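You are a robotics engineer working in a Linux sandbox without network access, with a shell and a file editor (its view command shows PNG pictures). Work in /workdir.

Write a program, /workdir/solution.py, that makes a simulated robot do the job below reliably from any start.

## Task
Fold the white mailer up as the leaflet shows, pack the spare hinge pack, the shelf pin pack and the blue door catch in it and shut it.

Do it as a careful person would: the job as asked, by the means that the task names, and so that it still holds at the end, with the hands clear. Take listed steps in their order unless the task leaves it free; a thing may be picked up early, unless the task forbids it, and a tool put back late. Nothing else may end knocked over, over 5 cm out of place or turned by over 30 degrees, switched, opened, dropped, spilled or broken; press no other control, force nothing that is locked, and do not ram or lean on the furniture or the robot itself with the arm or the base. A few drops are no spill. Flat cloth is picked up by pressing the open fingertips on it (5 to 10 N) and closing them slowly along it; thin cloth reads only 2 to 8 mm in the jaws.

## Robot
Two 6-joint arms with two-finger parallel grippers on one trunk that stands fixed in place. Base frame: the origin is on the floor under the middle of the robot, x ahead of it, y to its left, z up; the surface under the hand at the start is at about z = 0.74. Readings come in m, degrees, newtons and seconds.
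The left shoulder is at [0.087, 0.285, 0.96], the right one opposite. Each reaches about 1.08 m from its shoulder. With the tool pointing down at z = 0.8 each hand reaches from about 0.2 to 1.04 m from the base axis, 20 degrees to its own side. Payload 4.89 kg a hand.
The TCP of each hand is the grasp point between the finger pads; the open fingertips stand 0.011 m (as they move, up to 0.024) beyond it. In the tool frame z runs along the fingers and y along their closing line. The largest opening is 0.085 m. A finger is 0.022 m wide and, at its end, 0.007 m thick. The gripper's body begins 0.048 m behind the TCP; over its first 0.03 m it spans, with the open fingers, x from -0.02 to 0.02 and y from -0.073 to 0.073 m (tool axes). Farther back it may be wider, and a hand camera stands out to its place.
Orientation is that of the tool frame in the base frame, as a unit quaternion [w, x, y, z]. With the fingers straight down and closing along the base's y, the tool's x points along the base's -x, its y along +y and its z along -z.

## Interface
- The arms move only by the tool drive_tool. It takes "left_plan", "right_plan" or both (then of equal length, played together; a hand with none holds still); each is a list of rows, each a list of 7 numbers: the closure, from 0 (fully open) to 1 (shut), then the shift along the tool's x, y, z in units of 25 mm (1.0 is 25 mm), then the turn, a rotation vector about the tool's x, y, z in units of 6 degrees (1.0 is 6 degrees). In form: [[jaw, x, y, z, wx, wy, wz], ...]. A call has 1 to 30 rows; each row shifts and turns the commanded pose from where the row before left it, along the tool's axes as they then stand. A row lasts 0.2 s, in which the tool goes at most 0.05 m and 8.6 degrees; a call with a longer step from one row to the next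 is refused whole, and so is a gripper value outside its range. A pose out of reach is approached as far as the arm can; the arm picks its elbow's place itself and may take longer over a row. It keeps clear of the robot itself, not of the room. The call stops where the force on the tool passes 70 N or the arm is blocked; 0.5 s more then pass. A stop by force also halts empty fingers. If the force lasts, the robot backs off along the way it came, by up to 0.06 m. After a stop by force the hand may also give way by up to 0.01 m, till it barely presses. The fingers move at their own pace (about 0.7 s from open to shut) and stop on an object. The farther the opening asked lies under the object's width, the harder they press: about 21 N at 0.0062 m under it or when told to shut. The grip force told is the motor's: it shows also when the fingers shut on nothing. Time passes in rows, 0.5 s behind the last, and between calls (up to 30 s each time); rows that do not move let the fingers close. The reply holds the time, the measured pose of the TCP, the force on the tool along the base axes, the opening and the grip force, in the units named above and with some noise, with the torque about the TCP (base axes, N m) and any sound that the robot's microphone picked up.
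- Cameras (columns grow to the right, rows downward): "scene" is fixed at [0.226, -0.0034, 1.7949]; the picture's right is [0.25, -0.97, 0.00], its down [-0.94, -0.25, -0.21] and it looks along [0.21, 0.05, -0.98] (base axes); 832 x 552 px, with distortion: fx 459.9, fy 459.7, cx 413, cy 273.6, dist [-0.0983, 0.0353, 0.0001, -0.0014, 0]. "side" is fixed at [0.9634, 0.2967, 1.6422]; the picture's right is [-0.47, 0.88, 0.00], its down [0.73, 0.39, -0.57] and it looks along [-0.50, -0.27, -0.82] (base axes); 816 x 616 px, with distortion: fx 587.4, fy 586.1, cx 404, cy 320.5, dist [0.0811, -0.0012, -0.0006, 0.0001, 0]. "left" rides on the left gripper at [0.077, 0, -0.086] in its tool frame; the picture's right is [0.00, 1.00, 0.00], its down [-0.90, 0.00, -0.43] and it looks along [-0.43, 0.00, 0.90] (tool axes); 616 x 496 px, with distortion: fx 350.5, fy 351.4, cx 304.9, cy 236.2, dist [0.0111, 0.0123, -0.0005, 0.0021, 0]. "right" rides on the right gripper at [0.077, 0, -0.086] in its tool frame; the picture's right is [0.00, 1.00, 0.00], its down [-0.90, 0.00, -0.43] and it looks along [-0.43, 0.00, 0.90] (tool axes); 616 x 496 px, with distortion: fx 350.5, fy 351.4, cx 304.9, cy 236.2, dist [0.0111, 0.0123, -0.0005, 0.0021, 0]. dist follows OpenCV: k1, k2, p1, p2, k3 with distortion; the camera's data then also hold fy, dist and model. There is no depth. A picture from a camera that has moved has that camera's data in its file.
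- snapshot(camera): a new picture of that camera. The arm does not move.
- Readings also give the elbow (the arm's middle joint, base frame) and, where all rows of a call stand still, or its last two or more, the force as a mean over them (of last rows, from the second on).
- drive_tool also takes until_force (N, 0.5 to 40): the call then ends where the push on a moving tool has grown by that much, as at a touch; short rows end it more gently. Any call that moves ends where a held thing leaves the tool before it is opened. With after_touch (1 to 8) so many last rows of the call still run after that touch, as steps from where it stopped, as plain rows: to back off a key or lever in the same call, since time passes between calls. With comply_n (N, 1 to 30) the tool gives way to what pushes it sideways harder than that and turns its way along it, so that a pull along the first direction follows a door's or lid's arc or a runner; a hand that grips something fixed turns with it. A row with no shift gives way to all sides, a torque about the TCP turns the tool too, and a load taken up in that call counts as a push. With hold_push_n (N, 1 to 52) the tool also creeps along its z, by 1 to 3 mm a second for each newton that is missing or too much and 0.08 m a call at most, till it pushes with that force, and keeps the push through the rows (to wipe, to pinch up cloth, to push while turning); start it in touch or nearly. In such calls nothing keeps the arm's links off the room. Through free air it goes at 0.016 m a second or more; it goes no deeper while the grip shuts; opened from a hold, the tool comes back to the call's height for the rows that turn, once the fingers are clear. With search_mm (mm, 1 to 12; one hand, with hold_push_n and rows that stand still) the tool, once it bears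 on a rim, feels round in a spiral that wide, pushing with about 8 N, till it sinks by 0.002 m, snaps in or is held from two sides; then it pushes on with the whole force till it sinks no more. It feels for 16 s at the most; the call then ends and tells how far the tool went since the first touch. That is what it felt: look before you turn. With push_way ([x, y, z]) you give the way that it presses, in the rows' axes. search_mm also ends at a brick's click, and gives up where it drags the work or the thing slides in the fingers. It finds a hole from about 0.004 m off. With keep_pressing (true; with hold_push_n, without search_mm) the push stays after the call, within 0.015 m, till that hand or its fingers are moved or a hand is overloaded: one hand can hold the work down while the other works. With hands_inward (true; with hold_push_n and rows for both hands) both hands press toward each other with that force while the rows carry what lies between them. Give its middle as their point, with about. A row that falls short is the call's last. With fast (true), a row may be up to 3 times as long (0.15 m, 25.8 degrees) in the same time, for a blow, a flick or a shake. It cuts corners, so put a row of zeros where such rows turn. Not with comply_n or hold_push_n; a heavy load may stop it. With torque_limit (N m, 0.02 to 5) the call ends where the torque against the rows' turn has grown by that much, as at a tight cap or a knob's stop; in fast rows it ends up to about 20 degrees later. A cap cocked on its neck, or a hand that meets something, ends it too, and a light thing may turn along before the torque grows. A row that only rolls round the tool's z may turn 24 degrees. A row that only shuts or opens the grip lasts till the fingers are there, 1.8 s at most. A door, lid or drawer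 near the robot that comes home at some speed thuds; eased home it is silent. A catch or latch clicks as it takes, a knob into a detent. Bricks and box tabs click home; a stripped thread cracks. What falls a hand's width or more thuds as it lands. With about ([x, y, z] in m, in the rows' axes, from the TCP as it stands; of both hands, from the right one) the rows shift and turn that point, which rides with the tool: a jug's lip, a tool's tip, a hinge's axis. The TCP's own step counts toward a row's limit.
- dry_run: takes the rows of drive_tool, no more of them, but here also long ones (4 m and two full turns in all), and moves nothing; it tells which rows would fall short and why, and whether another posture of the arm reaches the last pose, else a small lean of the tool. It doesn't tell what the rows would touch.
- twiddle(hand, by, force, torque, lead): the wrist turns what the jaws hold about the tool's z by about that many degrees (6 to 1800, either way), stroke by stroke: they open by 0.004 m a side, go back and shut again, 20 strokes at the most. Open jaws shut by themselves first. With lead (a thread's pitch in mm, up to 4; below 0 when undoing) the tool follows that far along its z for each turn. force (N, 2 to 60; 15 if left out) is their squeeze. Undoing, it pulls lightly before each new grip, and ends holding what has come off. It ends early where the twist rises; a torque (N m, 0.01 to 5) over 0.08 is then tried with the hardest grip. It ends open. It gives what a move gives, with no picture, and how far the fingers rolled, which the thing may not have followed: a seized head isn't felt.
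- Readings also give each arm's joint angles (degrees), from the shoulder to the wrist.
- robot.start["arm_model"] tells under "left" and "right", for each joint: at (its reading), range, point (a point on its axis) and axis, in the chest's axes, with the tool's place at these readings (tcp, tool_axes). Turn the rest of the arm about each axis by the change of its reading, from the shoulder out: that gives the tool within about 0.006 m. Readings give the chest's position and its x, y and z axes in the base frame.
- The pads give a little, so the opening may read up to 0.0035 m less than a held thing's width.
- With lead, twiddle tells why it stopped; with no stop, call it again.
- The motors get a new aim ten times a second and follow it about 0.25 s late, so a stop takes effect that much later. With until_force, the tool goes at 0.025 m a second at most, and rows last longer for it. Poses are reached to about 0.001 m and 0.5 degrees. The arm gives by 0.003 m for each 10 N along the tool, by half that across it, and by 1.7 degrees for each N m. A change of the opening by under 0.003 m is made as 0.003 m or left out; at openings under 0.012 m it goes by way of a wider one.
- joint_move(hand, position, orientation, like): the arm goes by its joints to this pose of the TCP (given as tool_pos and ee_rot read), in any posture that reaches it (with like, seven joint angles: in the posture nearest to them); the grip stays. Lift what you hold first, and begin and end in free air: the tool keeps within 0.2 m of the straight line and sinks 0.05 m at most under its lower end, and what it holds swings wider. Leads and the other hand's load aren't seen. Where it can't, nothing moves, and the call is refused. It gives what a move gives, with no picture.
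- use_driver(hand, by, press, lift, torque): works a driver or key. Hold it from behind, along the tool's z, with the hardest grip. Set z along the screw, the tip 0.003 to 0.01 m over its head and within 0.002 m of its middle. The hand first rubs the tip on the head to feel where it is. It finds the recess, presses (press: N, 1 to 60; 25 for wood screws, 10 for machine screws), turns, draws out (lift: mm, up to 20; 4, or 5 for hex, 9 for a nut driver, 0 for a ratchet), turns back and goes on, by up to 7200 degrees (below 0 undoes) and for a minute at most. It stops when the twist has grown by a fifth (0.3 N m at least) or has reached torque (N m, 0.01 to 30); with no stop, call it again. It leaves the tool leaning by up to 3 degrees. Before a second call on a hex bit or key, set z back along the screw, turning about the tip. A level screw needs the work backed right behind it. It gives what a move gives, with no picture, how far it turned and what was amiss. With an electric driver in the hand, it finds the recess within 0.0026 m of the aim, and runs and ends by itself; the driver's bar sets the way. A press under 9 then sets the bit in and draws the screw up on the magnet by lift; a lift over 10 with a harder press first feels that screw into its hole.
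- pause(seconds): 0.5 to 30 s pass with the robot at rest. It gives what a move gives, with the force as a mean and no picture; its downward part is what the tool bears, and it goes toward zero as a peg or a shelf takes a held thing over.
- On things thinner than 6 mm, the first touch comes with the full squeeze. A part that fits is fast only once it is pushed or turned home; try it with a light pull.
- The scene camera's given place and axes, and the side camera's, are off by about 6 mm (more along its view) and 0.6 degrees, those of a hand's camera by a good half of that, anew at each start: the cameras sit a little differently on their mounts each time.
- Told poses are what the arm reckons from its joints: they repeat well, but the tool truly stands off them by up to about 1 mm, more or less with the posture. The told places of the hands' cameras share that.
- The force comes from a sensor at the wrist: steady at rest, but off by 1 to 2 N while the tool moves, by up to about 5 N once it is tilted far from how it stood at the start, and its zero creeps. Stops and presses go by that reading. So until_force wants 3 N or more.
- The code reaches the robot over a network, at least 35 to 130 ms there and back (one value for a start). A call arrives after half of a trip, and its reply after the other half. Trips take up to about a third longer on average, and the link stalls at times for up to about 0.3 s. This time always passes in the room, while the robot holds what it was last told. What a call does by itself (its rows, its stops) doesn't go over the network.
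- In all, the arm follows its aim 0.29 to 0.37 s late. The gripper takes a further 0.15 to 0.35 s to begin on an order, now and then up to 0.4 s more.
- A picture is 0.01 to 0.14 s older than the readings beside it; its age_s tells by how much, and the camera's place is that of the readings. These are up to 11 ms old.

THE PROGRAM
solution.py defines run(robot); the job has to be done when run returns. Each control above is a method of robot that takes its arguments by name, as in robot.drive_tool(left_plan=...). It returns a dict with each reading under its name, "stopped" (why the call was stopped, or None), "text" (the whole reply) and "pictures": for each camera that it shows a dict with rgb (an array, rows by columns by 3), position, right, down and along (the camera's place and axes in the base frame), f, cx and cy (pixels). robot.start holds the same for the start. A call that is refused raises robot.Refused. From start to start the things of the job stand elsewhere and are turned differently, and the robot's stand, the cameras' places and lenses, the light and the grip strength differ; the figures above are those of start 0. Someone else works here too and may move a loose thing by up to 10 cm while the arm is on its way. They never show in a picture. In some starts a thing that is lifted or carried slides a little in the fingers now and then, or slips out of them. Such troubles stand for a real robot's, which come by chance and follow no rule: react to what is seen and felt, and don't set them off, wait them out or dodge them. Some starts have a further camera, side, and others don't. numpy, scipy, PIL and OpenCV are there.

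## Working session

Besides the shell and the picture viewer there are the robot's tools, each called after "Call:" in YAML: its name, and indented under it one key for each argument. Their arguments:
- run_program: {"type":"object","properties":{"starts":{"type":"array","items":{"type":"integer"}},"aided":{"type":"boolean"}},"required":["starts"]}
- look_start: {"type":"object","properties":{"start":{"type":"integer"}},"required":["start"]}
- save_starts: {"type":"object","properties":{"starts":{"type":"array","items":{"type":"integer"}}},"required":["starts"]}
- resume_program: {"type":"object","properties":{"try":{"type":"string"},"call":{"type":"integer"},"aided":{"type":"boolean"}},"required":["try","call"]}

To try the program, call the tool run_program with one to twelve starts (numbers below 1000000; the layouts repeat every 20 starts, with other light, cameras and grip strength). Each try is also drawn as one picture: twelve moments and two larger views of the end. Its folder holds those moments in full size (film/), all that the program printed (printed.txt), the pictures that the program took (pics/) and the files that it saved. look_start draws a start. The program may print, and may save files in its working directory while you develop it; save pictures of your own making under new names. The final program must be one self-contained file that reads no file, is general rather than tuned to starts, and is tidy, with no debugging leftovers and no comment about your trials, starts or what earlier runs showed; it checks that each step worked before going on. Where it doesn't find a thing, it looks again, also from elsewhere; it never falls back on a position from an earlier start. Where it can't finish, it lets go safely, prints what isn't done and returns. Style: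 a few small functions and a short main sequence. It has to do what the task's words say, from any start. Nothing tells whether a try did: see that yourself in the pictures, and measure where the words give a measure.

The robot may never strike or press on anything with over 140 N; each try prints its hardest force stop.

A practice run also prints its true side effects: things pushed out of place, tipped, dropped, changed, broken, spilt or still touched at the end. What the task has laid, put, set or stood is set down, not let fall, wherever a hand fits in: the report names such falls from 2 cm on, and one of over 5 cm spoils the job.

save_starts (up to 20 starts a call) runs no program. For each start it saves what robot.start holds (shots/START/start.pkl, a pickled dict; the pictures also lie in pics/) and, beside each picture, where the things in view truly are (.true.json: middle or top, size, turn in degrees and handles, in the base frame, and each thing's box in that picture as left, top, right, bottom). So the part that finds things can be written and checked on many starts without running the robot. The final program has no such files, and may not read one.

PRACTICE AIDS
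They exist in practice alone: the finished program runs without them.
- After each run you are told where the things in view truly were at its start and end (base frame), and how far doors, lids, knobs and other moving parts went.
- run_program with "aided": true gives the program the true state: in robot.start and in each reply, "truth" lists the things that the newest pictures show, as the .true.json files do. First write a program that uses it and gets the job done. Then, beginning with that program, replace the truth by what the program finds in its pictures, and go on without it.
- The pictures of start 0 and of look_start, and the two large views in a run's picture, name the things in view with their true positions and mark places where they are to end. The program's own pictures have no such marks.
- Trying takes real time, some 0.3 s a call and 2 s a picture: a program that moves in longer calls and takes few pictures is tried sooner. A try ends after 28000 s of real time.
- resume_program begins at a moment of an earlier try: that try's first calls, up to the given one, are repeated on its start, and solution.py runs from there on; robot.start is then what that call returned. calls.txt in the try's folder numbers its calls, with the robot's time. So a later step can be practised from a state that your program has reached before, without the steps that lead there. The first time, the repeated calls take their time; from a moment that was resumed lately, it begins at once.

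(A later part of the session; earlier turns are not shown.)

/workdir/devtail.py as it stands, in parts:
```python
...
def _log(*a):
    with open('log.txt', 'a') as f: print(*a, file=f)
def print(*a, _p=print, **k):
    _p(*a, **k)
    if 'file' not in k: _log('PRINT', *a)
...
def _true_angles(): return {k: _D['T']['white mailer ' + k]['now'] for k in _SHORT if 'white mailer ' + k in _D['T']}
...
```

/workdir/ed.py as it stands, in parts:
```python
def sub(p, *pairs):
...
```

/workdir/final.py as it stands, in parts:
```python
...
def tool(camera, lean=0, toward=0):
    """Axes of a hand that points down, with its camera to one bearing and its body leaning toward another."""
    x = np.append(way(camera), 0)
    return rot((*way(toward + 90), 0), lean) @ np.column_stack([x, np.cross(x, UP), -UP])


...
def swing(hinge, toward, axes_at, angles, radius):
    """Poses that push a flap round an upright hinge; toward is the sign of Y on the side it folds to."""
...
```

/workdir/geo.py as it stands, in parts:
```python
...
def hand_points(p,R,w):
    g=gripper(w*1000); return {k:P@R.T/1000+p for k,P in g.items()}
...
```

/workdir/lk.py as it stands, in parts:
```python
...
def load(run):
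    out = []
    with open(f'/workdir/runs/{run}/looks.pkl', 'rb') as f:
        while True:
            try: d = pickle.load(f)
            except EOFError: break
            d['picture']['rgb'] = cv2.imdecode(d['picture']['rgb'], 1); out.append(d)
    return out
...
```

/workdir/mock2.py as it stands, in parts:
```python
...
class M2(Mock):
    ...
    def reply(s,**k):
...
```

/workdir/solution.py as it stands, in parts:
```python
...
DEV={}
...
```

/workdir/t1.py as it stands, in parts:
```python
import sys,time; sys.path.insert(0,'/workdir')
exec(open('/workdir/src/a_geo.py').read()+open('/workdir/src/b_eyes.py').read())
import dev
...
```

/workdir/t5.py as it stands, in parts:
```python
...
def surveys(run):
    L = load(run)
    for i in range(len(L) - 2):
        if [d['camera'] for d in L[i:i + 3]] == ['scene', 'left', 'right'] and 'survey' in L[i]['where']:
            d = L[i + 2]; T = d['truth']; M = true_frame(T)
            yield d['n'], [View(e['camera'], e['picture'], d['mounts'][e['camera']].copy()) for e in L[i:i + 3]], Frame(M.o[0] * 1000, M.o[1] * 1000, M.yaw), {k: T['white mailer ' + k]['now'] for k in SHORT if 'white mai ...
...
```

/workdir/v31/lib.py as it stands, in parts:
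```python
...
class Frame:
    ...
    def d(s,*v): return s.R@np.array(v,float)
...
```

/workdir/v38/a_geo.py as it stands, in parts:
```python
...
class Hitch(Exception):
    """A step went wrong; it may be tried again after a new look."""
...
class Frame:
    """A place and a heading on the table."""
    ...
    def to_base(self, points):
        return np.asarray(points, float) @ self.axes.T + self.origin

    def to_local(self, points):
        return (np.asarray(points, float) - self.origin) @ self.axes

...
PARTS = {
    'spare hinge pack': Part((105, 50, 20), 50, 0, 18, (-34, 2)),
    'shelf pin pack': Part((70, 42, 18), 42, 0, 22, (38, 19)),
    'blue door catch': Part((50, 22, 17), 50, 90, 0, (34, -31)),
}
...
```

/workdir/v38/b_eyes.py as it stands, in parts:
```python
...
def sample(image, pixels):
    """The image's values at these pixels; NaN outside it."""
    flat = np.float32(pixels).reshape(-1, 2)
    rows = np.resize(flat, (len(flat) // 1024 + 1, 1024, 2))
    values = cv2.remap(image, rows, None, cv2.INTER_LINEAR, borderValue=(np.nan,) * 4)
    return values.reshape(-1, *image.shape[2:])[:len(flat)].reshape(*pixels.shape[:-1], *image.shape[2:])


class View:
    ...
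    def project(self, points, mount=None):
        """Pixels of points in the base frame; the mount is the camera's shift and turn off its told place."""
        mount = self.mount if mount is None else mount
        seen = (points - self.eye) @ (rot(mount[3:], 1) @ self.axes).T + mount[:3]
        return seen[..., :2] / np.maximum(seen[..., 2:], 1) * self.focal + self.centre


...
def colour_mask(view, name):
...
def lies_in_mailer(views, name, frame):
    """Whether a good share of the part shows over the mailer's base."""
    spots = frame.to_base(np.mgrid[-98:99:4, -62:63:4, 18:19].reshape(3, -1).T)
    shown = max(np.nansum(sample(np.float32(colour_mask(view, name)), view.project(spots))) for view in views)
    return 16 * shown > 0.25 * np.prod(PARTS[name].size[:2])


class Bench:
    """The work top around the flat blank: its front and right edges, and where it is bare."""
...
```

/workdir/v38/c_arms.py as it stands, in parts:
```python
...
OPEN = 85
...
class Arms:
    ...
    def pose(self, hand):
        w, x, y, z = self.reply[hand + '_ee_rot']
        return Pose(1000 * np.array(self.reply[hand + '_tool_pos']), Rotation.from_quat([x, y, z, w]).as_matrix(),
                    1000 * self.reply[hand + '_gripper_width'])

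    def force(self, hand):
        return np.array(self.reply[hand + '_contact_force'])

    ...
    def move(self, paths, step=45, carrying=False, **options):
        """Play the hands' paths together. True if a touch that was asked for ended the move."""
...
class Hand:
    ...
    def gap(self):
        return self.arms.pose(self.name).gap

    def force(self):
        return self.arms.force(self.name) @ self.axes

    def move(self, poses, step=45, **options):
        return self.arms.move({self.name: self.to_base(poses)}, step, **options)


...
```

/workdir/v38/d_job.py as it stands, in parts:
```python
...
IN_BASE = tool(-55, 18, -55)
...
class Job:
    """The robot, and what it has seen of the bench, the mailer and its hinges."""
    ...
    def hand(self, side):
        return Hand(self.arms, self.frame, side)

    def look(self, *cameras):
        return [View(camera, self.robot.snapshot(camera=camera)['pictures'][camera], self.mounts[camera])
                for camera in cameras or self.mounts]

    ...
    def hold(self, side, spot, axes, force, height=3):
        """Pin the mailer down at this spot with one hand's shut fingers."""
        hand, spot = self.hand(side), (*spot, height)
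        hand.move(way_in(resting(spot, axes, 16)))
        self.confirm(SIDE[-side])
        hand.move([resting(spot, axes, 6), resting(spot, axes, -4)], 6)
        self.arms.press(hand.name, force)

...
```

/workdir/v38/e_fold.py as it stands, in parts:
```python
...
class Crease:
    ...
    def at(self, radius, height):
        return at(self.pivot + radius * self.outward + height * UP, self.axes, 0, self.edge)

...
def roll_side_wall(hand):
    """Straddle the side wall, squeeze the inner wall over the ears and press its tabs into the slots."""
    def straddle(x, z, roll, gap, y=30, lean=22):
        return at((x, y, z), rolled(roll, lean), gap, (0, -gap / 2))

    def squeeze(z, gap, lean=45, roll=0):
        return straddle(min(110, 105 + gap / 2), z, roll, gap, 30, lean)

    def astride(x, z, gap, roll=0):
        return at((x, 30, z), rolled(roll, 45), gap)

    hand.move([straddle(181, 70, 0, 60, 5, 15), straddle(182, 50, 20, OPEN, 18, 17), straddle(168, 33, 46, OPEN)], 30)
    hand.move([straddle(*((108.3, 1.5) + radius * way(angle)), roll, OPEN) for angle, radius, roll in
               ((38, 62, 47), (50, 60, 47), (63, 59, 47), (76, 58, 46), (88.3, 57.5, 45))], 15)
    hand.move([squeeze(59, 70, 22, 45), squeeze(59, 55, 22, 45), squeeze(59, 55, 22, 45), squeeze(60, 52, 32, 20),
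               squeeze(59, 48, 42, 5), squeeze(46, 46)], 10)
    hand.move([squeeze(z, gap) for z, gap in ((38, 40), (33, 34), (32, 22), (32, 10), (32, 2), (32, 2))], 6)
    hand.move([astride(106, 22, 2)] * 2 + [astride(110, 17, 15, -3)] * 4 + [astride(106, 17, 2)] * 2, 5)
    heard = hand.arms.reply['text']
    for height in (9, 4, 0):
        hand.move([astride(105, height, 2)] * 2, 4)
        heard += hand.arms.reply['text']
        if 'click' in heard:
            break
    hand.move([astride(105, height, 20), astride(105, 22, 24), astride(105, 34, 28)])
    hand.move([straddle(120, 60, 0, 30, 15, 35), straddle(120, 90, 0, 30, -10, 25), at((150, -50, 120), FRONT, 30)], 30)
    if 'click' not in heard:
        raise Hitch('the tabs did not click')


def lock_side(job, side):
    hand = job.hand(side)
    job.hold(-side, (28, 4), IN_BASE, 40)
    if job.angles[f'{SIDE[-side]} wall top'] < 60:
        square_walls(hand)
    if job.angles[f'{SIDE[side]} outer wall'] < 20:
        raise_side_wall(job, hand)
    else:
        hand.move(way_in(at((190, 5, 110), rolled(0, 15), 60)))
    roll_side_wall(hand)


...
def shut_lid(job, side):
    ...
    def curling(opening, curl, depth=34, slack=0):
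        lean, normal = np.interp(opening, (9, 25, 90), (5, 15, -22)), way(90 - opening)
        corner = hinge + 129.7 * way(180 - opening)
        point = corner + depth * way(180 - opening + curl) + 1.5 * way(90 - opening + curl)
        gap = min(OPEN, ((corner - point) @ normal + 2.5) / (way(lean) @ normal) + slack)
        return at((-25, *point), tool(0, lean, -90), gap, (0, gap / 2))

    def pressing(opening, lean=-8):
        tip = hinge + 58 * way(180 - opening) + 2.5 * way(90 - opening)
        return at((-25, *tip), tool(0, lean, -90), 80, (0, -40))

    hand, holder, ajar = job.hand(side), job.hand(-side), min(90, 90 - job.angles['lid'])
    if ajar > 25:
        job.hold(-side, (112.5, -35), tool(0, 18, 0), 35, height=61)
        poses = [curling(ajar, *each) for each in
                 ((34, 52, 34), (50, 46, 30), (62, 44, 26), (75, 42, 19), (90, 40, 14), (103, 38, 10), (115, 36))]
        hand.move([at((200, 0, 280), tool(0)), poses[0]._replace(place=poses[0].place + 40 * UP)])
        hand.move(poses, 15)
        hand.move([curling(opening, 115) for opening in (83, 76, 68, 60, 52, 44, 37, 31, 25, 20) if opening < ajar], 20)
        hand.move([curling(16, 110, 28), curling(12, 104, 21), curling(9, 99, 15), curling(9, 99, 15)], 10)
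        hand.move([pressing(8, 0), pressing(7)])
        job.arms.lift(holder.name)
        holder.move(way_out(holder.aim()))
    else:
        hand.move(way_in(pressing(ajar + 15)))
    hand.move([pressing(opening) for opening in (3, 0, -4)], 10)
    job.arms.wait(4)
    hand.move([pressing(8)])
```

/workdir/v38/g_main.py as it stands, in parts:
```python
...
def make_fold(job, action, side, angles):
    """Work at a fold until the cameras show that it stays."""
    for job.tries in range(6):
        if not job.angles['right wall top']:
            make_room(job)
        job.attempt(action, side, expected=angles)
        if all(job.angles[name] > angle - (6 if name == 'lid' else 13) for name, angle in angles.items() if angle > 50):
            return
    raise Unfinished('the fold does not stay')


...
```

View /workdir/pics/lk.png

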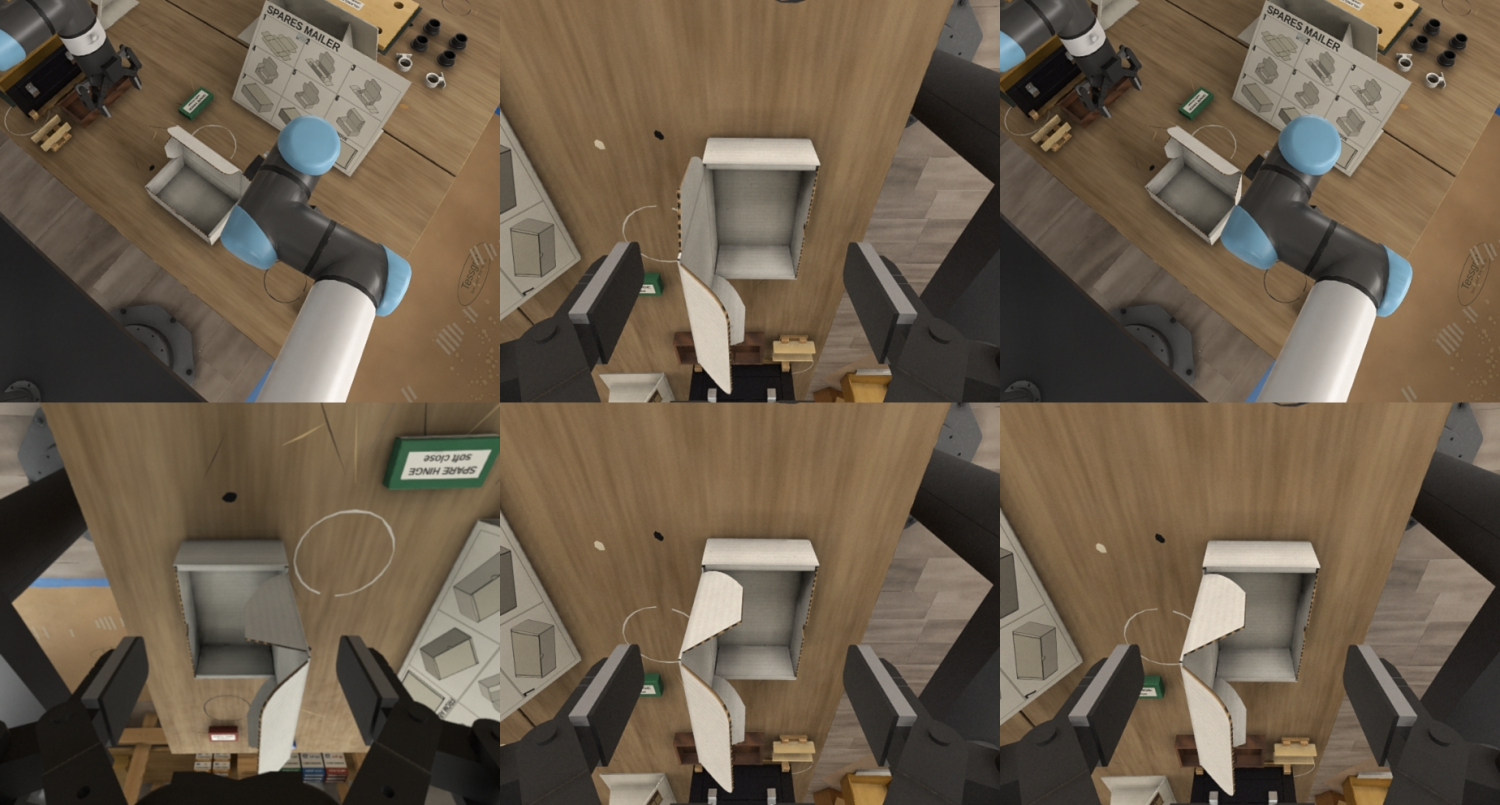

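```bash
cd /workdir && sed -n '/^def hand_points/,/^def /p' geo.py | head -40; cat > t10.py <<'EOF'
from final import *
import geo,sys
def study(radius,z,axes_at,angles):
    wing=np.array([(0, 3), (12, 6), (25, 14.5), (40, 31.5), (54.5, 57), (54.5, 105), (0, 123)])
    for a,p in zip(angles,swing((97,66.5,z),-1,axes_at,angles,radius)):
        best=[]
        for k,P in geo.hand_points(p.place/1e3,p.axes,0).items():
            P=P*1e3; d=P[:,:2]-(97,66.5); r=np.hypot(*d.T); h=P[:,2]-64.4
            w=np.where(h<105,np.interp(h,wing[:6,1],wing[:6,0]),np.interp(h,(105,123),(54.5,0)))
            ang=(np.degrees(np.arctan2(-d[:,1],d[:,0]))+120)%360-120+np.degrees(1.5/np.maximum(r,2))
            ok=(r<w)&(h>0)&(h<123)
            if ok.any(): i=np.argmax(np.where(ok,ang,-999)); best.append((ang[i],k,r[i],h[i],w[i]-r[i]))
        best.sort(reverse=True)
        print(a,' | '.join('%s a%.0f r%.0f h%.0f m%.0f'%(b[1],b[0],*b[2:]) for b in best[:3]))
def axes_at(angle):
    return tool(np.interp(angle, (30, 150), (0, -40)), np.interp(angle, (20, 110), (35, 45)), np.interp(angle, (20, 130), (0, -62)))
study(40,112,axes_at,(-45, -25, -10, 5, 20, 35, 55, 75, 95, 115, 130, 145, 160, 172, 182))
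EOF
./build >/dev/null; python3 t10.py
```

```text
def hand_points(p,R,w):
    g=gripper(w*1000); return {k:P@R.T/1000+p for k,P in g.items()}
EAR=[(0,2.5),(63,2.5),(63,45),(38,60.5),(0,60.5)]
WING=[(0,2),(10,4),(20,10),(40,33),(54,57),(54,107),(0,124)]
def fill(poly,d=3):
-45 link a3 r53 h104 m1 | pad a-29 r54 h77 m1
-25 link a10 r46 h106 m6 | pad a-16 r54 h82 m0
-10 link a17 r53 h100 m2 | pad a-5 r54 h62 m0
5 pad a8 r38 h57 m16 | link a7 r54 h94 m1
20 pad a20 r45 h52 m7
35 pad a34 r45 h52 m6 | link a15 r54 h87 m0
55 pad a53 r45 h52 m6 | link a37 r54 h87 m0
75 pad a72 r45 h52 m6 | link a54 r54 h86 m1
95 pad a92 r36 h49 m14 | link a72 r54 h78 m1
115 pad a115 r39 h48 m10 | link a92 r54 h84 m0
130 pad a130 r46 h46 m2 | link a105 r52 h84 m2
145 pad a145 r41 h47 m8 | link a118 r54 h82 m0
160 pad a158 r44 h46 m4 | link a129 r52 h81 m2
172 pad a169 r44 h46 m5 | link a138 r40 h83 m14
182 pad a178 r43 h46 m5 | link a147 r36 h83 m18 | palm a88 r54 h102 m0
```

```bash
cd /workdir && for s in 1007 246 1003; do echo "--- $s"; W=140 ./lv 038_start$s | grep -B3 -A2 "PRINT hitch" | grep -v "^--" | sed 's/(the readings.*//' | head -26; done; echo; grep "shut_lid\|wait<shut" runs/038_start1017/log.txt | cut -c1-120; grep "^==" runs/038_start1017/log.txt | tail -1 | cut -c1-150
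```

```text
--- 1007
[215] 416s pry l rF5,-7,41
[216] 418s pry lF-24,-1,3 rF6,-7,42
[217] 419s pry l rF1,-0,3  STOP row 2 (right hand): passed its limit at 70
PRINT hitch: row 2 (right hand): passed its limit at 70 N 
== survey @223 frame 521 29 -91.2 err -0.6 0.7 0.36  0.74/441 0.64/340
[226] 434s hold rF-1,-1,10
== survey @313 frame 522 27 -91.4 err -0.1 0.7 0.08  0.75/533
[320] 610s pick_up r w68
[321] 612s pick_up r w68  STOP row 3 (right hand): changed by as much as
PRINT hitch: the fingers landed on something beside the shelf pin pack
== survey @325 frame 521 27 -91.3 err 0.0 0.8 0.00  0.76/415
[332] 625s pick_up r w68
[333] 627s pick_up r w68  STOP row 3 (right hand): changed by as much as
PRINT hitch: the fingers landed on something beside the shelf pin pack
== survey @337 frame 521 27 -91.1 err -0.1 0.4 0.19  0.76/412
[339] 637s pick_up r w83 tuck=53
[341] 639s pick_up r w68
[342] 641s pick_up r w68  STOP row 3 (right hand): changed by as much as
PRINT hitch: the fingers landed on something beside the shelf pin pack
== survey @346 frame 521 26 -91.0 err -0.1 0.4 0.31  0.80/408
[350] 653s pick_up r w76
--- 246
[12] 18s pick_up r w76
[13] 19s pick_up r w76
[14] 22s pick_up r w43
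PRINT hitch: the blue door catch is not squarely in the fingers
== survey @19 frame 338 -33 -95.4 err 0.1 -0.6 -0.07  0.90/362
[23] 39s pick_up r w76
[203] 403s roll_side_wall rF-18,3,40 w65 Rwt=-16 Riw=132
[204] 404s roll_side_wall rF-15,7,57 w64 Rwt=-22 Riw=137
[205] 406s roll_side_wall r w64 Rwt=-17 Riw=133 STOP row 3 (right hand): passed its limit at 71
PRINT hitch: row 3 (right hand): passed its limit at 71 N 
[206] 406s let_go rF-0,-0,5 w65  STOP row 1 (right hand): changed by as much as
[207] 409s let_go r w79 Row=67 Rwt=-8 Riw=116
--- 1003
[216] 469s roll_side_wall lF22,-5,60 w53 Low=89 Lwt=-19 Liw=149
[217] 472s roll_side_wall l w29 Lwt=19 Liw=137
[218] 475s roll_side_wall l w31 Lwt=3 Liw=86
PRINT hitch: the tabs did not click
[219] 476s stand_back l w31
[221] 484s stand_back l r Low=50

[284] 574s hold<shut_lid l
[286] 575s hold<shut_lid lF-1,-3,10
[288] 580s shut_lid<attempt r w67
[289] 582s shut_lid<attempt rF0,-1,5 w39 lid=1 tuck=109
[290] 585s shut_lid<attempt rF1,-4,6 w67 lid=65
[291] 587s shut_lid<attempt rF-1,-2,6 w76 lid=73 tuck=101
[292] 589s shut_lid<attempt rF0,0,3 w82 lid=77
[293] 590s lift<shut_lid l
[294] 591s shut_lid<attempt l
[295] 593s shut_lid<attempt rF2,1,4 w82 lid=87 tuck=92
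[296] 597s wait<shut_lid
[297] 599s shut_lid<attempt r w80
== survey @301 frame 523 19 -91.4 err 0.5 -0.5 -0.11 tuck:86/92 Lfe:100/90 0.79/559 0.84/545
```

```bash
cd /workdir && echo 246; W=130 ./lv 038_start246 193 212 | cut -c1-125; echo 1003; W=130 ./lv 038_start1003 203 216; echo all; for s in 1001 1004 1005 1007 1010 1011 1015 1017 9 254; do grep "roll_side_wall" runs/038_start$s/log.txt | awk 'NR==1||NR==2||NR==3{printf "%s %s %s %s %s | ", $4,$5,$6,$7,$8} END{print ""}' | cut -c1-140; done; python3 lk.py 038_start1007 315 317 319 331 340 > /dev/null; python3 lk.py 038_start1007 | tail -1 | tr ' ' '\n' | awk '$1+0>310 && $1+0<352' | tr '\n' ' '
```

```text
246
[193] 376s sweep rF3,-0,1 Row=4 Rwt=11 Riw=132
[195] 383s raise_side_wall r w60 Row=1 Rwt=1 Riw=75
[196] 385s pinch rF-3,-1,-0 w3 Riw=87
[197] 388s raise_side_wall r w3 Row=86 Rwt=-2 Riw=22
[198] 390s raise_side_wall r w50 Row=41 Riw=59
[200] 394s roll_side_wall rF4,1,-2 Row=90
[201] 398s roll_side_wall rF3,9,17 w65 Row=81 Rwt=-14 Riw=117
[202] 400s roll_side_wall rF-22,5,15 w63 Rfe=88 Rbe=88 Row=77 Rwt=-8 Riw=126 M(3,1,-1,t0)
[203] 403s roll_side_wall rF-18,3,40 w65 Rwt=-16 Riw=132
[204] 404s roll_side_wall rF-15,7,57 w64 Rwt=-22 Riw=137
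[205] 406s roll_side_wall r w64 Rwt=-17 Riw=133 STOP row 3 (right hand): passed its limit at 71
PRINT hitch: row 3 (right hand): passed its limit at 71 N (the readings are from after the stop); the commanded pose is now t
[206] 406s let_go rF-0,-0,5 w65  STOP row 1 (right hand): changed by as much as
[207] 409s let_go r w79 Row=67 Rwt=-8 Riw=116
[208] 411s stand_back r w78 B=86 Rwt=-14 Riw=78 M(-6,-9,-5,t0)
[210] 417s stand_back l r Row=44
== survey @213 frame 510 15 -97.9 err 0.5 -1.9 -0.47 lid:-6/1 tuck:57/49 Rfe:96/88 Row:37/44 Rwt:90/-14 Riw:90/78 0.59/328 0.
1003
[203] 434s sweep l Low=4 Lwt=11 Liw=132
[205] 441s raise_side_wall l w60 Low=1 Lwt=1 Liw=75
[206] 444s pinch l w3 Liw=86
[207] 447s raise_side_wall lF-2,0,-6 w3 Low=86 Lwt=-2 Liw=21
[208] 449s raise_side_wall l w50 Low=42 Liw=56
[210] 454s roll_side_wall lF-4,-3,1 Low=90
[211] 458s roll_side_wall l w56 Low=86 Liw=125
[212] 462s roll_side_wall lF25,1,15 w54 Lfe=89 Lbe=89 Liw=129 M(-6,1,1,t0)
[213] 465s roll_side_wall lF29,4,39 w53 Liw=135
[214] 466s roll_side_wall lF26,5,56 w53 Lwt=-9 Liw=140
[215] 468s roll_side_wall lF25,-3,55 w53 Lwt=-15 Liw=146
[216] 469s roll_side_wall lF22,-5,60 w53 Low=89 Lwt=-19 Liw=149
all
r     | rF3,-1,-0 Row=90    | r w46 Rwt=8 Riw=120  | 
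r     | r Row=90    | r w46 Rwt=8 Riw=121  | 
rF1,-3,-0     | rF3,-2,-1 Row=90    | rF1,-0,3 w48 Rwt=8 Riw=120  | 
r     | r Row=90    | r w46 Rwt=8 Riw=120  | 
r     | r Row=89    | rF-3,0,0 w47 Rwt=8 Riw=120  | 
r     | r Row=89    | r w46 Rwt=8 Riw=121  | 
r     | r Row=89    | rF1,-1,3 w46 Rwt=8 Riw=121  | 
r     | r Row=90    | r w45 Rwt=8 Riw=120  | 
r     | rF3,-2,-2 Row=90    | r w46 Rwt=8 Riw=121  | 
r     | rF3,-0,-0 Row=90    | r w46 Rwt=8 Riw=120  | 
311s 312l 313r 316r 319r 323s 324l 325r 328r 331r 335s 336l 337r 340r 344s 345l 346r 349r Traceback (most recent call last):
  File "/workdir/lk.py", line 23, in <module>
    d = [d for d in L if d['n'] == int(n)][0]; im = d['picture']['rgb']
        ~~~~~~~~~~~~~~~~~~~~~~~~~~~~~~~~~~^^^
IndexError: list index out of range
```

```bash
cd /workdir && python3 lk.py 038_start1007 311 312 313 >/dev/null; cat > t11.py <<'EOF'
from t5 import *
for run in sys.argv[1:]:
    out=[]
    for n, views, G, A, F0, A0 in surveys(run):
        if A0['right lid wing']<60: continue
        spots = G.to_base(np.mgrid[-98:99:4, -62:63:4, 18:19].reshape(3, -1).T)
        s=[[16*np.nansum(sample(np.float32(colour_mask(v, name)), v.project(spots)))/np.prod(PARTS[name].size[:2]) for v in views] for name in PARTS]
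        out.append(' '.join('/'.join('%d'%(100*x) for x in r) for r in s))
    print(run[9:],' | '.join(out[:4]))
EOF
OMP_NUM_THREADS=1 python3 t11.py 038_start{1001,1003,1004,1005,1007,1010,1011,1015,1017,9,246}
```

```text
1001 58/64/36 0/0/0 0/0/0 | 59/64/35 52/24/49 0/0/0 | 60/62/35 51/23/51 92/88/90 | 0/0/0 0/0/0 0/0/0
1003 69/45/52 0/0/0 0/0/0 | 68/45/53 47/12/48 0/0/0 | 69/48/53 47/13/51 100/106/98 | 0/0/0 0/0/0 0/0/0
1004 60/49/46 0/0/0 0/0/0 | 60/49/44 42/17/44 0/0/0 | 60/49/46 44/20/53 87/77/86 | 0/0/0 0/0/0 0/0/0
1005 54/61/34 0/0/0 0/0/0 | 54/61/33 38/17/40 0/0/0 | 55/62/35 40/21/46 83/79/86 | 0/0/0 0/0/0 0/0/0
1007 79/46/48 0/0/0 0/0/0 | 82/47/49 21/16/23 0/0/0 | 84/46/47 17/16/24 0/0/0 | 86/46/48 20/15/23 0/0/0
1010 66/43/50 0/0/0 0/0/0 | 66/44/50 45/18/50 0/0/0 | 67/46/51 45/18/48 81/81/85 | 0/0/0 0/0/0 0/0/0
1011 59/42/49 0/0/0 0/0/0 | 61/43/48 29/26/24 0/0/0 | 61/45/48 34/32/25 82/95/81 | 0/0/0 0/0/0 0/0/0
1015 68/51/50 0/0/0 0/0/0 | 69/52/50 39/25/31 0/0/0 | 68/54/51 37/24/31 94/106/89 | 0/0/0 0/0/0 0/0/0
1017 56/65/34 0/0/0 0/0/0 | 56/67/36 48/27/30 0/0/0 | 57/67/35 49/27/29 87/92/88 | 0/0/0 0/0/0 0/0/0
9 52/55/35 0/0/0 0/0/0 | 53/55/35 44/17/47 0/0/0 | 57/57/36 46/21/49 75/40/80 | 0/0/0 0/0/0 0/0/0
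246 67/44/36 0/0/0 0/0/0 | 67/47/37 39/38/26 0/0/0 | 67/53/35 36/39/27 79/76/89 | 0/0/0 0/0/0 0/0/0
```

View /workdir/pics/lk.png

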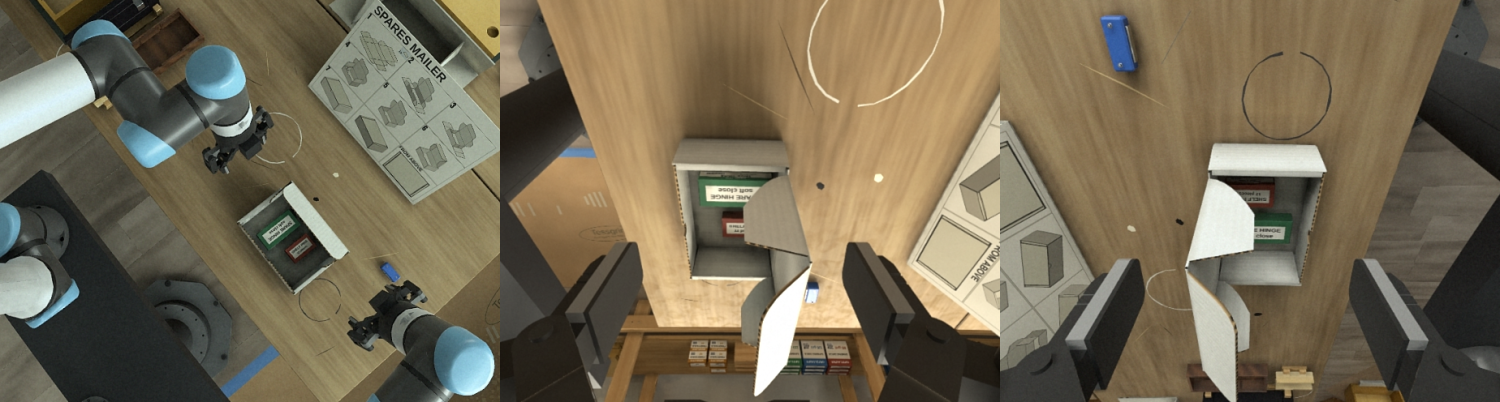

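```bash
cd /workdir && for s in 1001 1003 1004 1005 1007 1010 1011 1015 1017 9 246; do echo "$s $(grep -B1 'wait<shut' runs/038_start$s/log.txt | head -1 | cut -d' ' -f4-) | $(grep -B6 'wait<shut' runs/038_start$s/log.txt | head -3 | cut -d' ' -f4- | tr '\n' ';') $(python3 -c "
import pickle,glob
f=sorted(glob.glob('runs/038_start$s/state*.pkl'),key=lambda p:int(p.split('state')[1][:-4]))[-1]; a=pickle.load(open(f,'rb'))['angles']; print('est',round(a['lid']),round(a['tuck flap']),round(a['back wall']))")"; done
```

```text
1001 rF-0,1,5 w81 lid=90 tuck=90 | rF0,-2,7 w66 lid=66;rF1,-1,7 w74 lid=75 tuck=100;rF-0,0,3 w80 lid=79; est 85 84 89
1003 rF1,0,5 w81 lid=91 tuck=88 | rF2,-5,6 w64 lid=68;rF1,-1,4 w73 lid=78 tuck=99;rF0,-0,3 w81 lid=80; est 85 84 89
1004 rF-0,-0,4 w81 lid=91 tuck=89 | rF-0,-4,2 w64 lid=67 tuck=112;rF0,-1,5 w73 lid=76 tuck=99;rF-0,0,4 w81; est 88 86 89
1005 rF1,-0,3 w81 lid=90 tuck=90 | rF2,-4,8 w57 lid=68 tuck=124;rF1,-2,7 w74 lid=73 tuck=105;rF0,-0,3 w81 B=91 lid=78 tuck=100; est 88 86 89
1007 rF-0,1,6 w82 lid=89 tuck=90 | rF1,-3,7 w64 lid=66 tuck=114;rF-0,-1,6 w74 lid=75 tuck=101;rF-1,0,4 w81 B=91 lid=79; est 86 89 89
1010 rF1,-1,5 w81 lid=89 tuck=90 | rF-0,-4,6 w66 lid=66;rF0,-2,6 w74 lid=74 tuck=101;rF1,-1,4 w81 B=91 lid=78; est 86 86 89
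1011 rF1,2,6 w82 | rF6,0,21 w77 lid=64 tuck=100;rF2,10,17 tuck=97;l lid=76 tuck=64 M(-1,-3,0,t0); est 86 88 89
1015 rF0,0,3 w81 lid=88 tuck=91 | rF0,-4,6 w66 lid=66;rF0,-2,4 w74 lid=75 tuck=100;rF-0,-0,3 w81 B=91 lid=78; est 83 111 89
1017 rF2,1,4 w82 lid=87 tuck=92 | rF1,-4,6 w67 lid=65;rF-1,-2,6 w76 lid=73 tuck=101;rF0,0,3 w82 lid=77; est 87 86 89
9 rF1,-1,4 w81 lid=90 tuck=89 | rF2,-4,6 w66 lid=67;rF0,-0,4 w74 lid=77 tuck=99;rF-0,-0,4 w81 lid=80; est 86 90 89
246 rF2,-0,3 w80 lid=91 tuck=88 | rF2,-4,5 w66 lid=67 tuck=106;rF0,-1,3 w73 lid=77 tuck=99;r w80 lid=80; est 88 86 89
```

```bash
cd /workdir && W=150 ./lv 038_start1011 296 330
```

```text
[296] 601s shut_lid rF-1,-5,6 w66 lid=66
[297] 603s shut_lid rF6,0,21 w77 lid=64 tuck=100
[298] 604s shut_lid rF2,10,17 tuck=97
[299] 606s lift l lid=76 tuck=64 M(-1,-3,0,t0)
[300] 608s shut_lid l tuck=62
[301] 609s shut_lid r w81 lid=85 tuck=57 STOP row 3 (right hand): the held thing left the tool; the commanded
[302] 610s shut_lid rF1,2,6 w82
[303] 615s wait tuck=54
[304] 616s shut_lid r w80 lid=78
[305] 619s stand_back l r lid=53
== survey @308 frame 563 -22 -91.1 err -0.0 -0.1 -0.11 tuck:124/54 Lfe:107/90 Rfe:98/90 0.60/504 0.60/510 0.66/277 0.60/510
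[309] 627s hold l M(0,-0,0,t0)
[311] 628s hold lF-2,-3,11
[312] 629s press lF-2,-9,32
[313] 633s shut_lid r w79
[314] 636s shut_lid r w53 tuck=112
[315] 637s shut_lid rF0,-4,1 w66 lid=69 tuck=109
[316] 638s shut_lid rF-1,-1,3 w73 lid=79 tuck=98
[320] 644s shut_lid rF1,-0,4 w81 lid=92 tuck=88
== survey @326 frame 564 -22 -91.4 err -0.0 1.2 -0.41 Lfe:107/90 Rfe:98/90 0.80/578 0.81/561
PRINT The mailer is folded, packed and shut.
END Mon Dec 28 17:11:22 2026
```

```bash
cd /workdir && W=150 ./lv 038_start1011 288 296; for s in 1001 1003 1004 1005 1007 1010 1015 1017 9 246; do echo "$s $(grep -B8 'wait<shut' runs/038_start$s/log.txt | head -3 | cut -d' ' -f4- | tr '\n' ';')"; done; grep "^== survey" runs/038_start1011/log.txt | sed -n '14,15p' | cut -c1-140
```

```text
[292] 591s hold lF-2,-3,11
[293] 592s press lF-2,-9,33
[294] 594s shut_lid r w67 M(-1,0,-1,t0)
[295] 597s shut_lid rF0,-0,5 w40 lid=0 tuck=107
[296] 601s shut_lid rF-1,-5,6 w66 lid=66
1001 r w67;rF-1,-1,4 w39 lid=0 tuck=111;rF0,-2,7 w66 lid=66;
1003 r w67;rF1,-1,5 w39 lid=1 tuck=110;rF2,-5,6 w64 lid=68;
1004 r w67;rF-1,0,5 w40 lid=0 tuck=109;rF-0,-4,2 w64 lid=67 tuck=112;
1005 r w67;rF1,-1,4 w40 lid=-0 tuck=111;rF2,-4,8 w57 lid=68 tuck=124;
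1007 r w67;rF-2,-1,5 w39 lid=1 tuck=110;rF1,-3,7 w64 lid=66 tuck=114;
1010 r w67;rF2,-2,5 w39 lid=0 tuck=110;rF-0,-4,6 w66 lid=66;
1015 r w67;rF0,-1,4 w40 lid=1 tuck=110;rF0,-4,6 w66 lid=66;
1017 r w67;rF0,-1,5 w39 lid=1 tuck=109;rF1,-4,6 w67 lid=65;
9 r w67;rF-0,-1,5 w39 lid=0 tuck=109;rF2,-4,6 w66 lid=67;
246 r w67;rF2,-1,4 w39 lid=1 tuck=109;rF2,-4,5 w66 lid=67 tuck=106;
== survey @257 frame 566 -23 -91.4 err 0.4 -0.2 0.15 Lfe:107/90 Rfe:98/90 0.73/580
== survey @273 frame 566 -23 -91.5 err 0.4 -0.0 0.04 Lfe:107/90 Rfe:98/90 0.72/574
```

```bash
cd /workdir && python3 - <<'EOF'
from ed import sub
sub('src/b_eyes.py',
 ('''    """Whether a good share of the part shows over the mailer's base."""''','''    """Whether the part shows over the mailer's base."""'''),
 ("shown = max(np.nansum","shown = sum(np.nansum"))
sub('src/e_fold.py',
 ('''    hand.move([squeeze(59, 70, 22, 45), squeeze(59, 55, 22, 45), squeeze(59, 55, 22, 45), squeeze(60, 52, 32, 20),
               squeeze(59, 48, 42, 5), squeeze(46, 46)], 10)
''','''    hand.move([squeeze(59, gap, 22, 45) for gap in (70, 55, 55, 55, 55)])
    hand.move([squeeze(60, 52, 32, 20), squeeze(59, 48, 42, 5), squeeze(46, 46)], 10)
    if hand.gap() > 52:
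        hand.move([squeeze(59, OPEN)] * 3)
        raise Hitch('the inner wall is wedged between the fingers')
'''),
 ("job.hold(-side, (28, 4), IN_BASE, 40)","job.hold(-side, (28, 4), IN_BASE, 34)"),
 ("(103, 38, 10), (115, 36))]","(103, 38, 10), (118, 36))]"),
 ("[curling(opening, 115) for","[curling(opening, 121) for"),
 ("curling(16, 110, 28), curling(12, 104, 21)","curling(16, 113, 28), curling(12, 105, 21)"),
 ("for opening in (3, 0, -4)], 10)","for opening in (3, 0, -3, -6)], 10)"))
sub('src/g_main.py',("(6 if name == 'lid' else 13)","(9 if name == 'lid' else 13)"))
EOF
cat > exp39.py <<'EOF'
def _load(robot, path):
    S = pickle.load(open(path, 'rb')); job = Job(robot); job.frame = Frame(*S['frame']); job.angles = S['angles']; job.mounts = S['mounts']; job.line = S['line']; job.places = {k: v and Frame(*v) for k, v in S['places'].items()}
    job.bench = Bench.__new__(Bench); job.bench.__dict__.update(S['bench']); return job
def _exp(robot):
    job = _load(robot, '/workdir/runs/038_start254/state225.pkl'); job.arms.pressing.add('left'); hand = job.hand(1)
    def axes_at(angle):
        return tool(np.interp(angle, (30, 150), (0, -40)), np.interp(angle, (20, 110), (35, 45)), np.interp(angle, (20, 130), (0, -62)))
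    angles = (-45, -25, -10, 5, 20, 35, 55, 75, 95, 115, 130, 145, 160, 172, 182)
    poses = swing((97, 66.5, 112), -1, axes_at, angles, 40)
    hand.move([at((220, 0, 130), axes_at(0)), at((215, 120, 128), axes_at(0)), poses[0]])
    for a, p in list(zip(angles, poses)) + [(angles[-k], poses[-k]) for k in (3, 5, 7, 8)]:
        hand.move([p], 30); A = _true_angles()
        _log('####', a, (hand.to_local(job.arms.pose('right')).place - p.place).round(1), hand.force().round(1), [A[k] for k in ('right lid wing', 'lid', 'back wall', 'tuck flap')], np.round(job.arms.reply['right_joint angles']).tolist())
        if a in (-45, 55, 115, 145, 182): job.look('right')
DEV['run'] = _exp
EOF
./build "DEV={}" exp39.py
```

```text
1393 solution.py
```

Call:
resume_program:
  try: "038_start254"
  call: 229
  aided: true

```text
start 254: the program crashed; ended at 470 s after 2 calls; force stops 0; side effects: spares box is still touched; spares box right dust is still touched; picture: runs/039_start254/film.png
truly, at the start (base frame, m): white mailer middle [0.484, -0.082, 0.741], turned -55.0 degrees; spare hinge pack middle [0.742, 0.2, 0.75], turned -158.0 degrees; white mailer inside top [0.487, -0.079, 0.743], turned -55.0 degrees; shelf pin pack middle [0.48, -0.384, 0.749], turned 0.0 degrees; blue door catch middle [0.638, -0.451, 0.748], turned 40.0 degrees; white mailer left lid wing middle [0.575, 0.129, 0.741], turned to 0.0 degrees (shut 90.0, open 0.0); white mailer left back ear middle [0.486, 0.084, 0.741], turned to 0.0 degrees (shut 90.0, open 0.0); white mailer lid middle [0.643, 0.03, 0.741], turned to 0.0 degrees (shut 90.0, open 0.0); white mailer back wall middle [0.564, -0.025, 0.741], turned to 0.0 degrees (shut 90.0, open 0.0); white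 mailer left outer wall middle [0.403, 0.033, 0.742], turned to -0.0 degrees (shut 90.0, open 0.0); white mailer tuck flap middle [0.719, 0.083, 0.741], turned to -0.0 degrees (shut 90.0, open 0.0); white mailer left wall top middle [0.383, 0.062, 0.742], turned to 0.0 degrees (shut 90.0, open 0.0); white mailer left inner wall middle [0.364, 0.09, 0.742], turned to 0.0 degrees (shut 90.0, open 0.0); white mailer right inner wall middle [0.603, -0.253, 0.741], turned to 0.0 degrees (shut 90.0, open 0.0); white mailer right lid wing middle [0.713, -0.068, 0.741], turned to 0.0 degrees (shut 90.0, open 0.0); white mailer right front ear middle [0.482, -0.248, 0.741], turned to -0.0 degrees (shut 90.0, open 0.0)
truly, at the end (base frame, m): white mailer middle [0.521, 0.022, 0.741], turned -91.0 degrees; spare hinge pack middle [0.756, 0.227, 0.75], turned 180.0 degrees; white mailer inside top [0.525, 0.022, 0.743], turned -91.0 degrees; shelf pin pack middle [0.48, -0.384, 0.749], turned 0.0 degrees; blue door catch middle [0.638, -0.451, 0.748], turned 40.0 degrees; white mailer right lid wing middle [0.584, -0.099, 0.871], turned to 2.4 degrees (shut 90.0, open 0.0); white mailer front wall middle [0.454, 0.022, 0.773], turned to 89.4 degrees (shut 90.0, open 0.0); white mailer back wall middle [0.587, 0.021, 0.773], turned to 89.9 degrees (shut 90.0, open 0.0); white mailer left inner wall middle [0.522, 0.123, 0.773], turned to 89.1 degrees (shut 90.0, open 0.0); white mailer left outer wall middle [0.522, 0.13, 0.773], turned to 89.6 degrees (shut 90.0, open 0.0); white mailer left front ear middle [0.485, 0.127, 0.772], turned to 89.6 degrees (shut 90.0, open 0.0); white mailer left wall top middle [0.522, 0.127, 0.805], turned to 90.3 degrees (shut 90.0, open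 0.0); white mailer left back ear middle [0.558, 0.127, 0.772], turned to 89.6 degrees (shut 90.0, open 0.0); white mailer right inner wall middle [0.52, -0.08, 0.773], turned to 86.4 degrees (shut 90.0, open 0.0); white mailer lid middle [0.586, 0.021, 0.869], turned to 1.6 degrees (shut 90.0, open 0.0); white mailer right front ear middle [0.483, -0.083, 0.772], turned to 89.6 degrees (shut 90.0, open 0.0)
truly, parts that move: white mailer left lid wing turns from 90 (shut) to 0 (open) degrees: 0 at the start, 0 to 165.2 on the way, 92.9 at the end; white mailer left back ear turns from 90 (shut) to 0 (open) degrees: 0 at the start, -54.4 to 161.6 on the way, 89.6 at the end; white mailer lid turns from 90 (shut) to 0 (open) degrees: 0 at the start, -3.1 to 7.5 on the way, 1.6 at the end; white mailer back wall turns from 90 (shut) to 0 (open) degrees: 0 at the start, 0 to 156.1 on the way, 89.9 at the end; white mailer left outer wall turns from 90 (shut) to 0 (open) degrees: -0 at the start, -0 to 90.5 on the way, 89.6 at the end; white mailer tuck flap turns from 90 (shut) to 0 (open) degrees: -0 at the start, -0 to 121.9 on the way, 49.7 at the end; white mailer left wall top turns from 90 (shut) to 0 (open) degrees: 0 at the start, -2.2 to 90.3 on the way, 90.3 at the end; white mailer left inner wall turns from 90 (shut) to 0 (open) degrees: 0 at the start, 0 to 131.4 on the way, 89.1 at the end
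Traceback (most recent call last):
  File "solution.py", line 1373, in run
    try: (DEV.get('run') or _run)(_Proxy(robot))
         ~~~~~~~~~~~~~~~~~~~~~~~~^^^^^^^^^^^^^^^
  File "solution.py", line 1391, in _exp
    _log('####', a, (hand.to_local(job.arms.pose('right')).place - p.place).round(1), hand.force().round(1), [A[k] for k in ('right lid wing', 'lid', 'back wall', 'tuck flap')], np.round(job.arms.reply['right_joint angles']).tolist())
                                                                                                              ~^^^
KeyError: 'tuck flap'
```

```bash
cd /workdir && grep "####" runs/039_start254/log.txt | cut -c1-140
```

```text
    _log('####', a, (hand.to_local(job.arms.pose('right')).place - p.place).round(1), hand.force().round(1), [A[k] for k in ('right lid wing
```

```bash
cd /workdir && sed -i "s/\[A\[k\] for k/[A.get(k) for k/" exp39.py && ./build "DEV={}" exp39.py
```

```text
1393 solution.py
```

Call:
resume_program:
  try: "038_start254"
  call: 229
  aided: true

```text
start 254: the program ran to its end; ended at 490 s after 25 calls; force stops 0; side effects: spares box is still touched; spares box right dust is still touched; picture: runs/040_start254/film.png
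truly, at the start (base frame, m): white mailer middle [0.484, -0.082, 0.741], turned -55.0 degrees; spare hinge pack middle [0.742, 0.2, 0.75], turned -158.0 degrees; white mailer inside top [0.487, -0.079, 0.743], turned -55.0 degrees; shelf pin pack middle [0.48, -0.384, 0.749], turned 0.0 degrees; blue door catch middle [0.638, -0.451, 0.748], turned 40.0 degrees; white mailer left lid wing middle [0.575, 0.129, 0.741], turned to 0.0 degrees (shut 90.0, open 0.0); white mailer left back ear middle [0.486, 0.084, 0.741], turned to 0.0 degrees (shut 90.0, open 0.0); white mailer lid middle [0.643, 0.03, 0.741], turned to 0.0 degrees (shut 90.0, open 0.0); white mailer back wall middle [0.564, -0.025, 0.741], turned to 0.0 degrees (shut 90.0, open 0.0); white mailer left outer wall middle [0.403, 0.033, 0.742], turned to -0.0 degrees (shut 90.0, open 0.0); white mailer tuck flap middle [0.719, 0.083, 0.741], turned to -0.0 degrees (shut 90.0, open 0.0); white mailer left wall top middle [0.383, 0.062, 0.742], turned to 0.0 degrees (shut 90.0, open 0.0); white mailer left inner wall middle [0.364, 0.09, 0.742], turned to 0.0 degrees (shut 90.0, open 0.0); white mailer right inner wall middle [0.603, -0.253, 0.741], turned to 0.0 degrees (shut 90.0, open 0.0); white mailer right lid wing middle [0.713, -0.068, 0.741], turned to 0.0 degrees (shut 90.0, open 0.0); white mailer right front ear middle [0.482, -0.248, 0.741], turned to -0.0 degrees (shut 90.0, open 0.0)
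truly, at the end (base frame, m): white mailer middle [0.521, 0.022, 0.741], turned -91.0 degrees; spare hinge pack middle [0.756, 0.227, 0.75], turned 180.0 degrees; white mailer inside top [0.525, 0.022, 0.743], turned -91.0 degrees; shelf pin pack middle [0.48, -0.384, 0.749], turned 0.0 degrees; blue door catch middle [0.638, -0.451, 0.748], turned 40.0 degrees; white mailer right lid wing middle [0.586, -0.087, 0.874], turned to 61.3 degrees (shut 90.0, open 0.0); white mailer front wall middle [0.454, 0.022, 0.773], turned to 89.5 degrees (shut 90.0, open 0.0); white mailer right wall top middle [0.52, -0.083, 0.804], turned to 92.9 degrees (shut 90.0, open 0.0); white mailer back wall middle [0.59, 0.021, 0.773], turned to 86.1 degrees (shut 90.0, open 0.0); white mailer left inner wall middle [0.522, 0.123, 0.773], turned to 89.1 degrees (shut 90.0, open 0.0); white mailer left outer wall middle [0.522, 0.13, 0.773], turned to 89.5 degrees (shut 90.0, open 0.0); white mailer left front ear middle [0.485, 0.127, 0.772], turned to 89.6 degrees (shut 90.0, open 0.0); white mailer left wall top middle [0.522, 0.127, 0.805], turned to 90.2 degrees (shut 90.0, open 0.0); white mailer right outer wall middle [0.52, -0.087, 0.773], turned to 89.6 degrees (shut 90.0, open 0.0); white mailer left back ear middle [0.561, 0.126, 0.774], turned to 89.6 degrees (shut 90.0, open 0.0); white mailer right inner wall middle [0.52, -0.08, 0.773], turned to 86.4 degrees (shut 90.0, open 0.0)
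truly, parts that move: white mailer left lid wing turns from 90 (shut) to 0 (open) degrees: 0 at the start, 0 to 92.9 on the way, 92.8 at the end; white mailer left back ear turns from 90 (shut) to 0 (open) degrees: 0 at the start, 0 to 89.6 on the way, 89.6 at the end; white mailer lid turns from 90 (shut) to 0 (open) degrees: 0 at the start, -9 to 6.3 on the way, -9 at the end; white mailer back wall turns from 90 (shut) to 0 (open) degrees: 0 at the start, 0 to 91.2 on the way, 86.1 at the end; white mailer left outer wall turns from 90 (shut) to 0 (open) degrees: -0 at the start, -0 to 89.6 on the way, 89.5 at the end; white mailer tuck flap turns from 90 (shut) to 0 (open) degrees: -0 at the start, -0 to -0 on the way, -0 at the end; white mailer left wall top turns from 90 (shut) to 0 (open) degrees: 0 at the start, 0 to 90.3 on the way, 90.2 at the end; white mailer left inner wall turns from 90 (shut) to 0 (open) degrees: 0 at the start, 0 to 89.1 on the way, 89.1 at the end
```

```bash
cd /workdir && grep "####" runs/040_start254/log.txt | cut -c1-140 | sed 's/\.0\b//g'; python3 lk.py 040_start254 $(python3 lk.py 040_start254 | tr -d 'r') >/dev/null
```

```text
#### -45 [ 0.8  0.2 -0.1] [-0.4 -0.8  3.2] [2.4, 1.6, 89.9, None] [4, 27, 0, 107, 136, 55, -84]
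#### -25 [ 1.1 -0.4 -0.5] [-1.  -0.1  1.6] [4.4, 3.7, 90.6, None] [3, 25, 0, 109, 137, 55, -85]
#### -10 [ 0.6  0.4 -0.1] [0.5 0.  1.4] [6.1, 5.1, 91, None] [2, 24, 0, 111, 137, 55, -86]
#### 5 [ 0.1  0.3 -0.6] [-1.2 -0.   1.1] [3.5, 1.7, 91.1, None] [2, 23, 0, 113, 138, 55, -87]
#### 20 [0.8 0.8 0.3] [-1.   1.   2.4] [10.5, 5.3, 91.2, None] [1, 22, 0, 115, 139, 55, -88]
#### 35 [ 1.1  0.3 -0.8] [0.4 1.7 0.7] [23.6, 6.3, 91.2, None] [1, 21, 0, 121, 150, 54, -84]
#### 55 [ 1.2  0.3 -0.3] [1.  1.7 0. ] [43.3, 5.5, 91.2, None] [2, 21, 0, 128, 165, 55, -74]
#### 75 [1.3 0.3 0.1] [2.3 1.5 1.2] [65.1, 3.7, 91.2, None] [5, 22, 0, 132, 181, 58, -62]
#### 95 [ 1.5 -0.2 -0.1] [ 2.1 -0.1  1.4] [89, 3, 91.2, None] [10, 24, 0, 134, 195, 66, -50]
#### 115 [ 1.  -0.1  0.3] [2.3 0.2 1.2] [114.8, 2.2, 91.2, None] [16, 27, 0, 134, 205, 76, -39]
#### 130 [ 0.9 -0.1 -0.1] [ 2.4 -0.2  0.6] [130.3, 2.2, 90.9, None] [22, 28, 0, 132, 206, 86, -33]
#### 145 [ 1.1 -0.7 -0.5] [ 1.8 -0.3  1.2] [141.7, 0.1, 90.4, None] [24, 30, 0, 131, 205, 87, -27]
#### 160 [ 0.8  0.1 -0.7] [ 0.1 -1.7  1.3] [141.6, -3.4, 88.8, None] [24, 30, 0, 129, 204, 87, -25]
#### 172 [ 0.5  0.6 -0.5] [-0.2 -2.2  1.8] [148.2, -4.8, 87.5, None] [24, 31, 0, 128, 203, 87, -25]
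#### 182 [ 0.   0.  -0.1] [-1.8 -2.9  2. ] [151.7, -6.6, 86.2, None] [24, 31, 0, 127, 203, 87, -25]
#### 160 [ 0.9  0.5 -0.4] [ 1.2 -0.4  0.9] [140.5, -3.1, 88, None] [24, 30, 0, 129, 204, 87, -24]
#### 130 [-0.1  0.  -0.5] [-0.3 -2.  -0.1] [112.1, -6.5, 87.3, None] [22, 28, 0, 132, 205, 86, -33]
#### 95 [ 1.1  0.8 -0.9] [-0.3 -1.7 -1.4] [76.3, -8.9, 85.5, None] [10, 24, 0, 134, 196, 65, -50]
#### 75 [ 0.3 -0.2 -0.2] [-1.  -2.7 -0.6] [61.4, -9, 86.1, None] [5, 22, 0, 132, 181, 58, -61]
```

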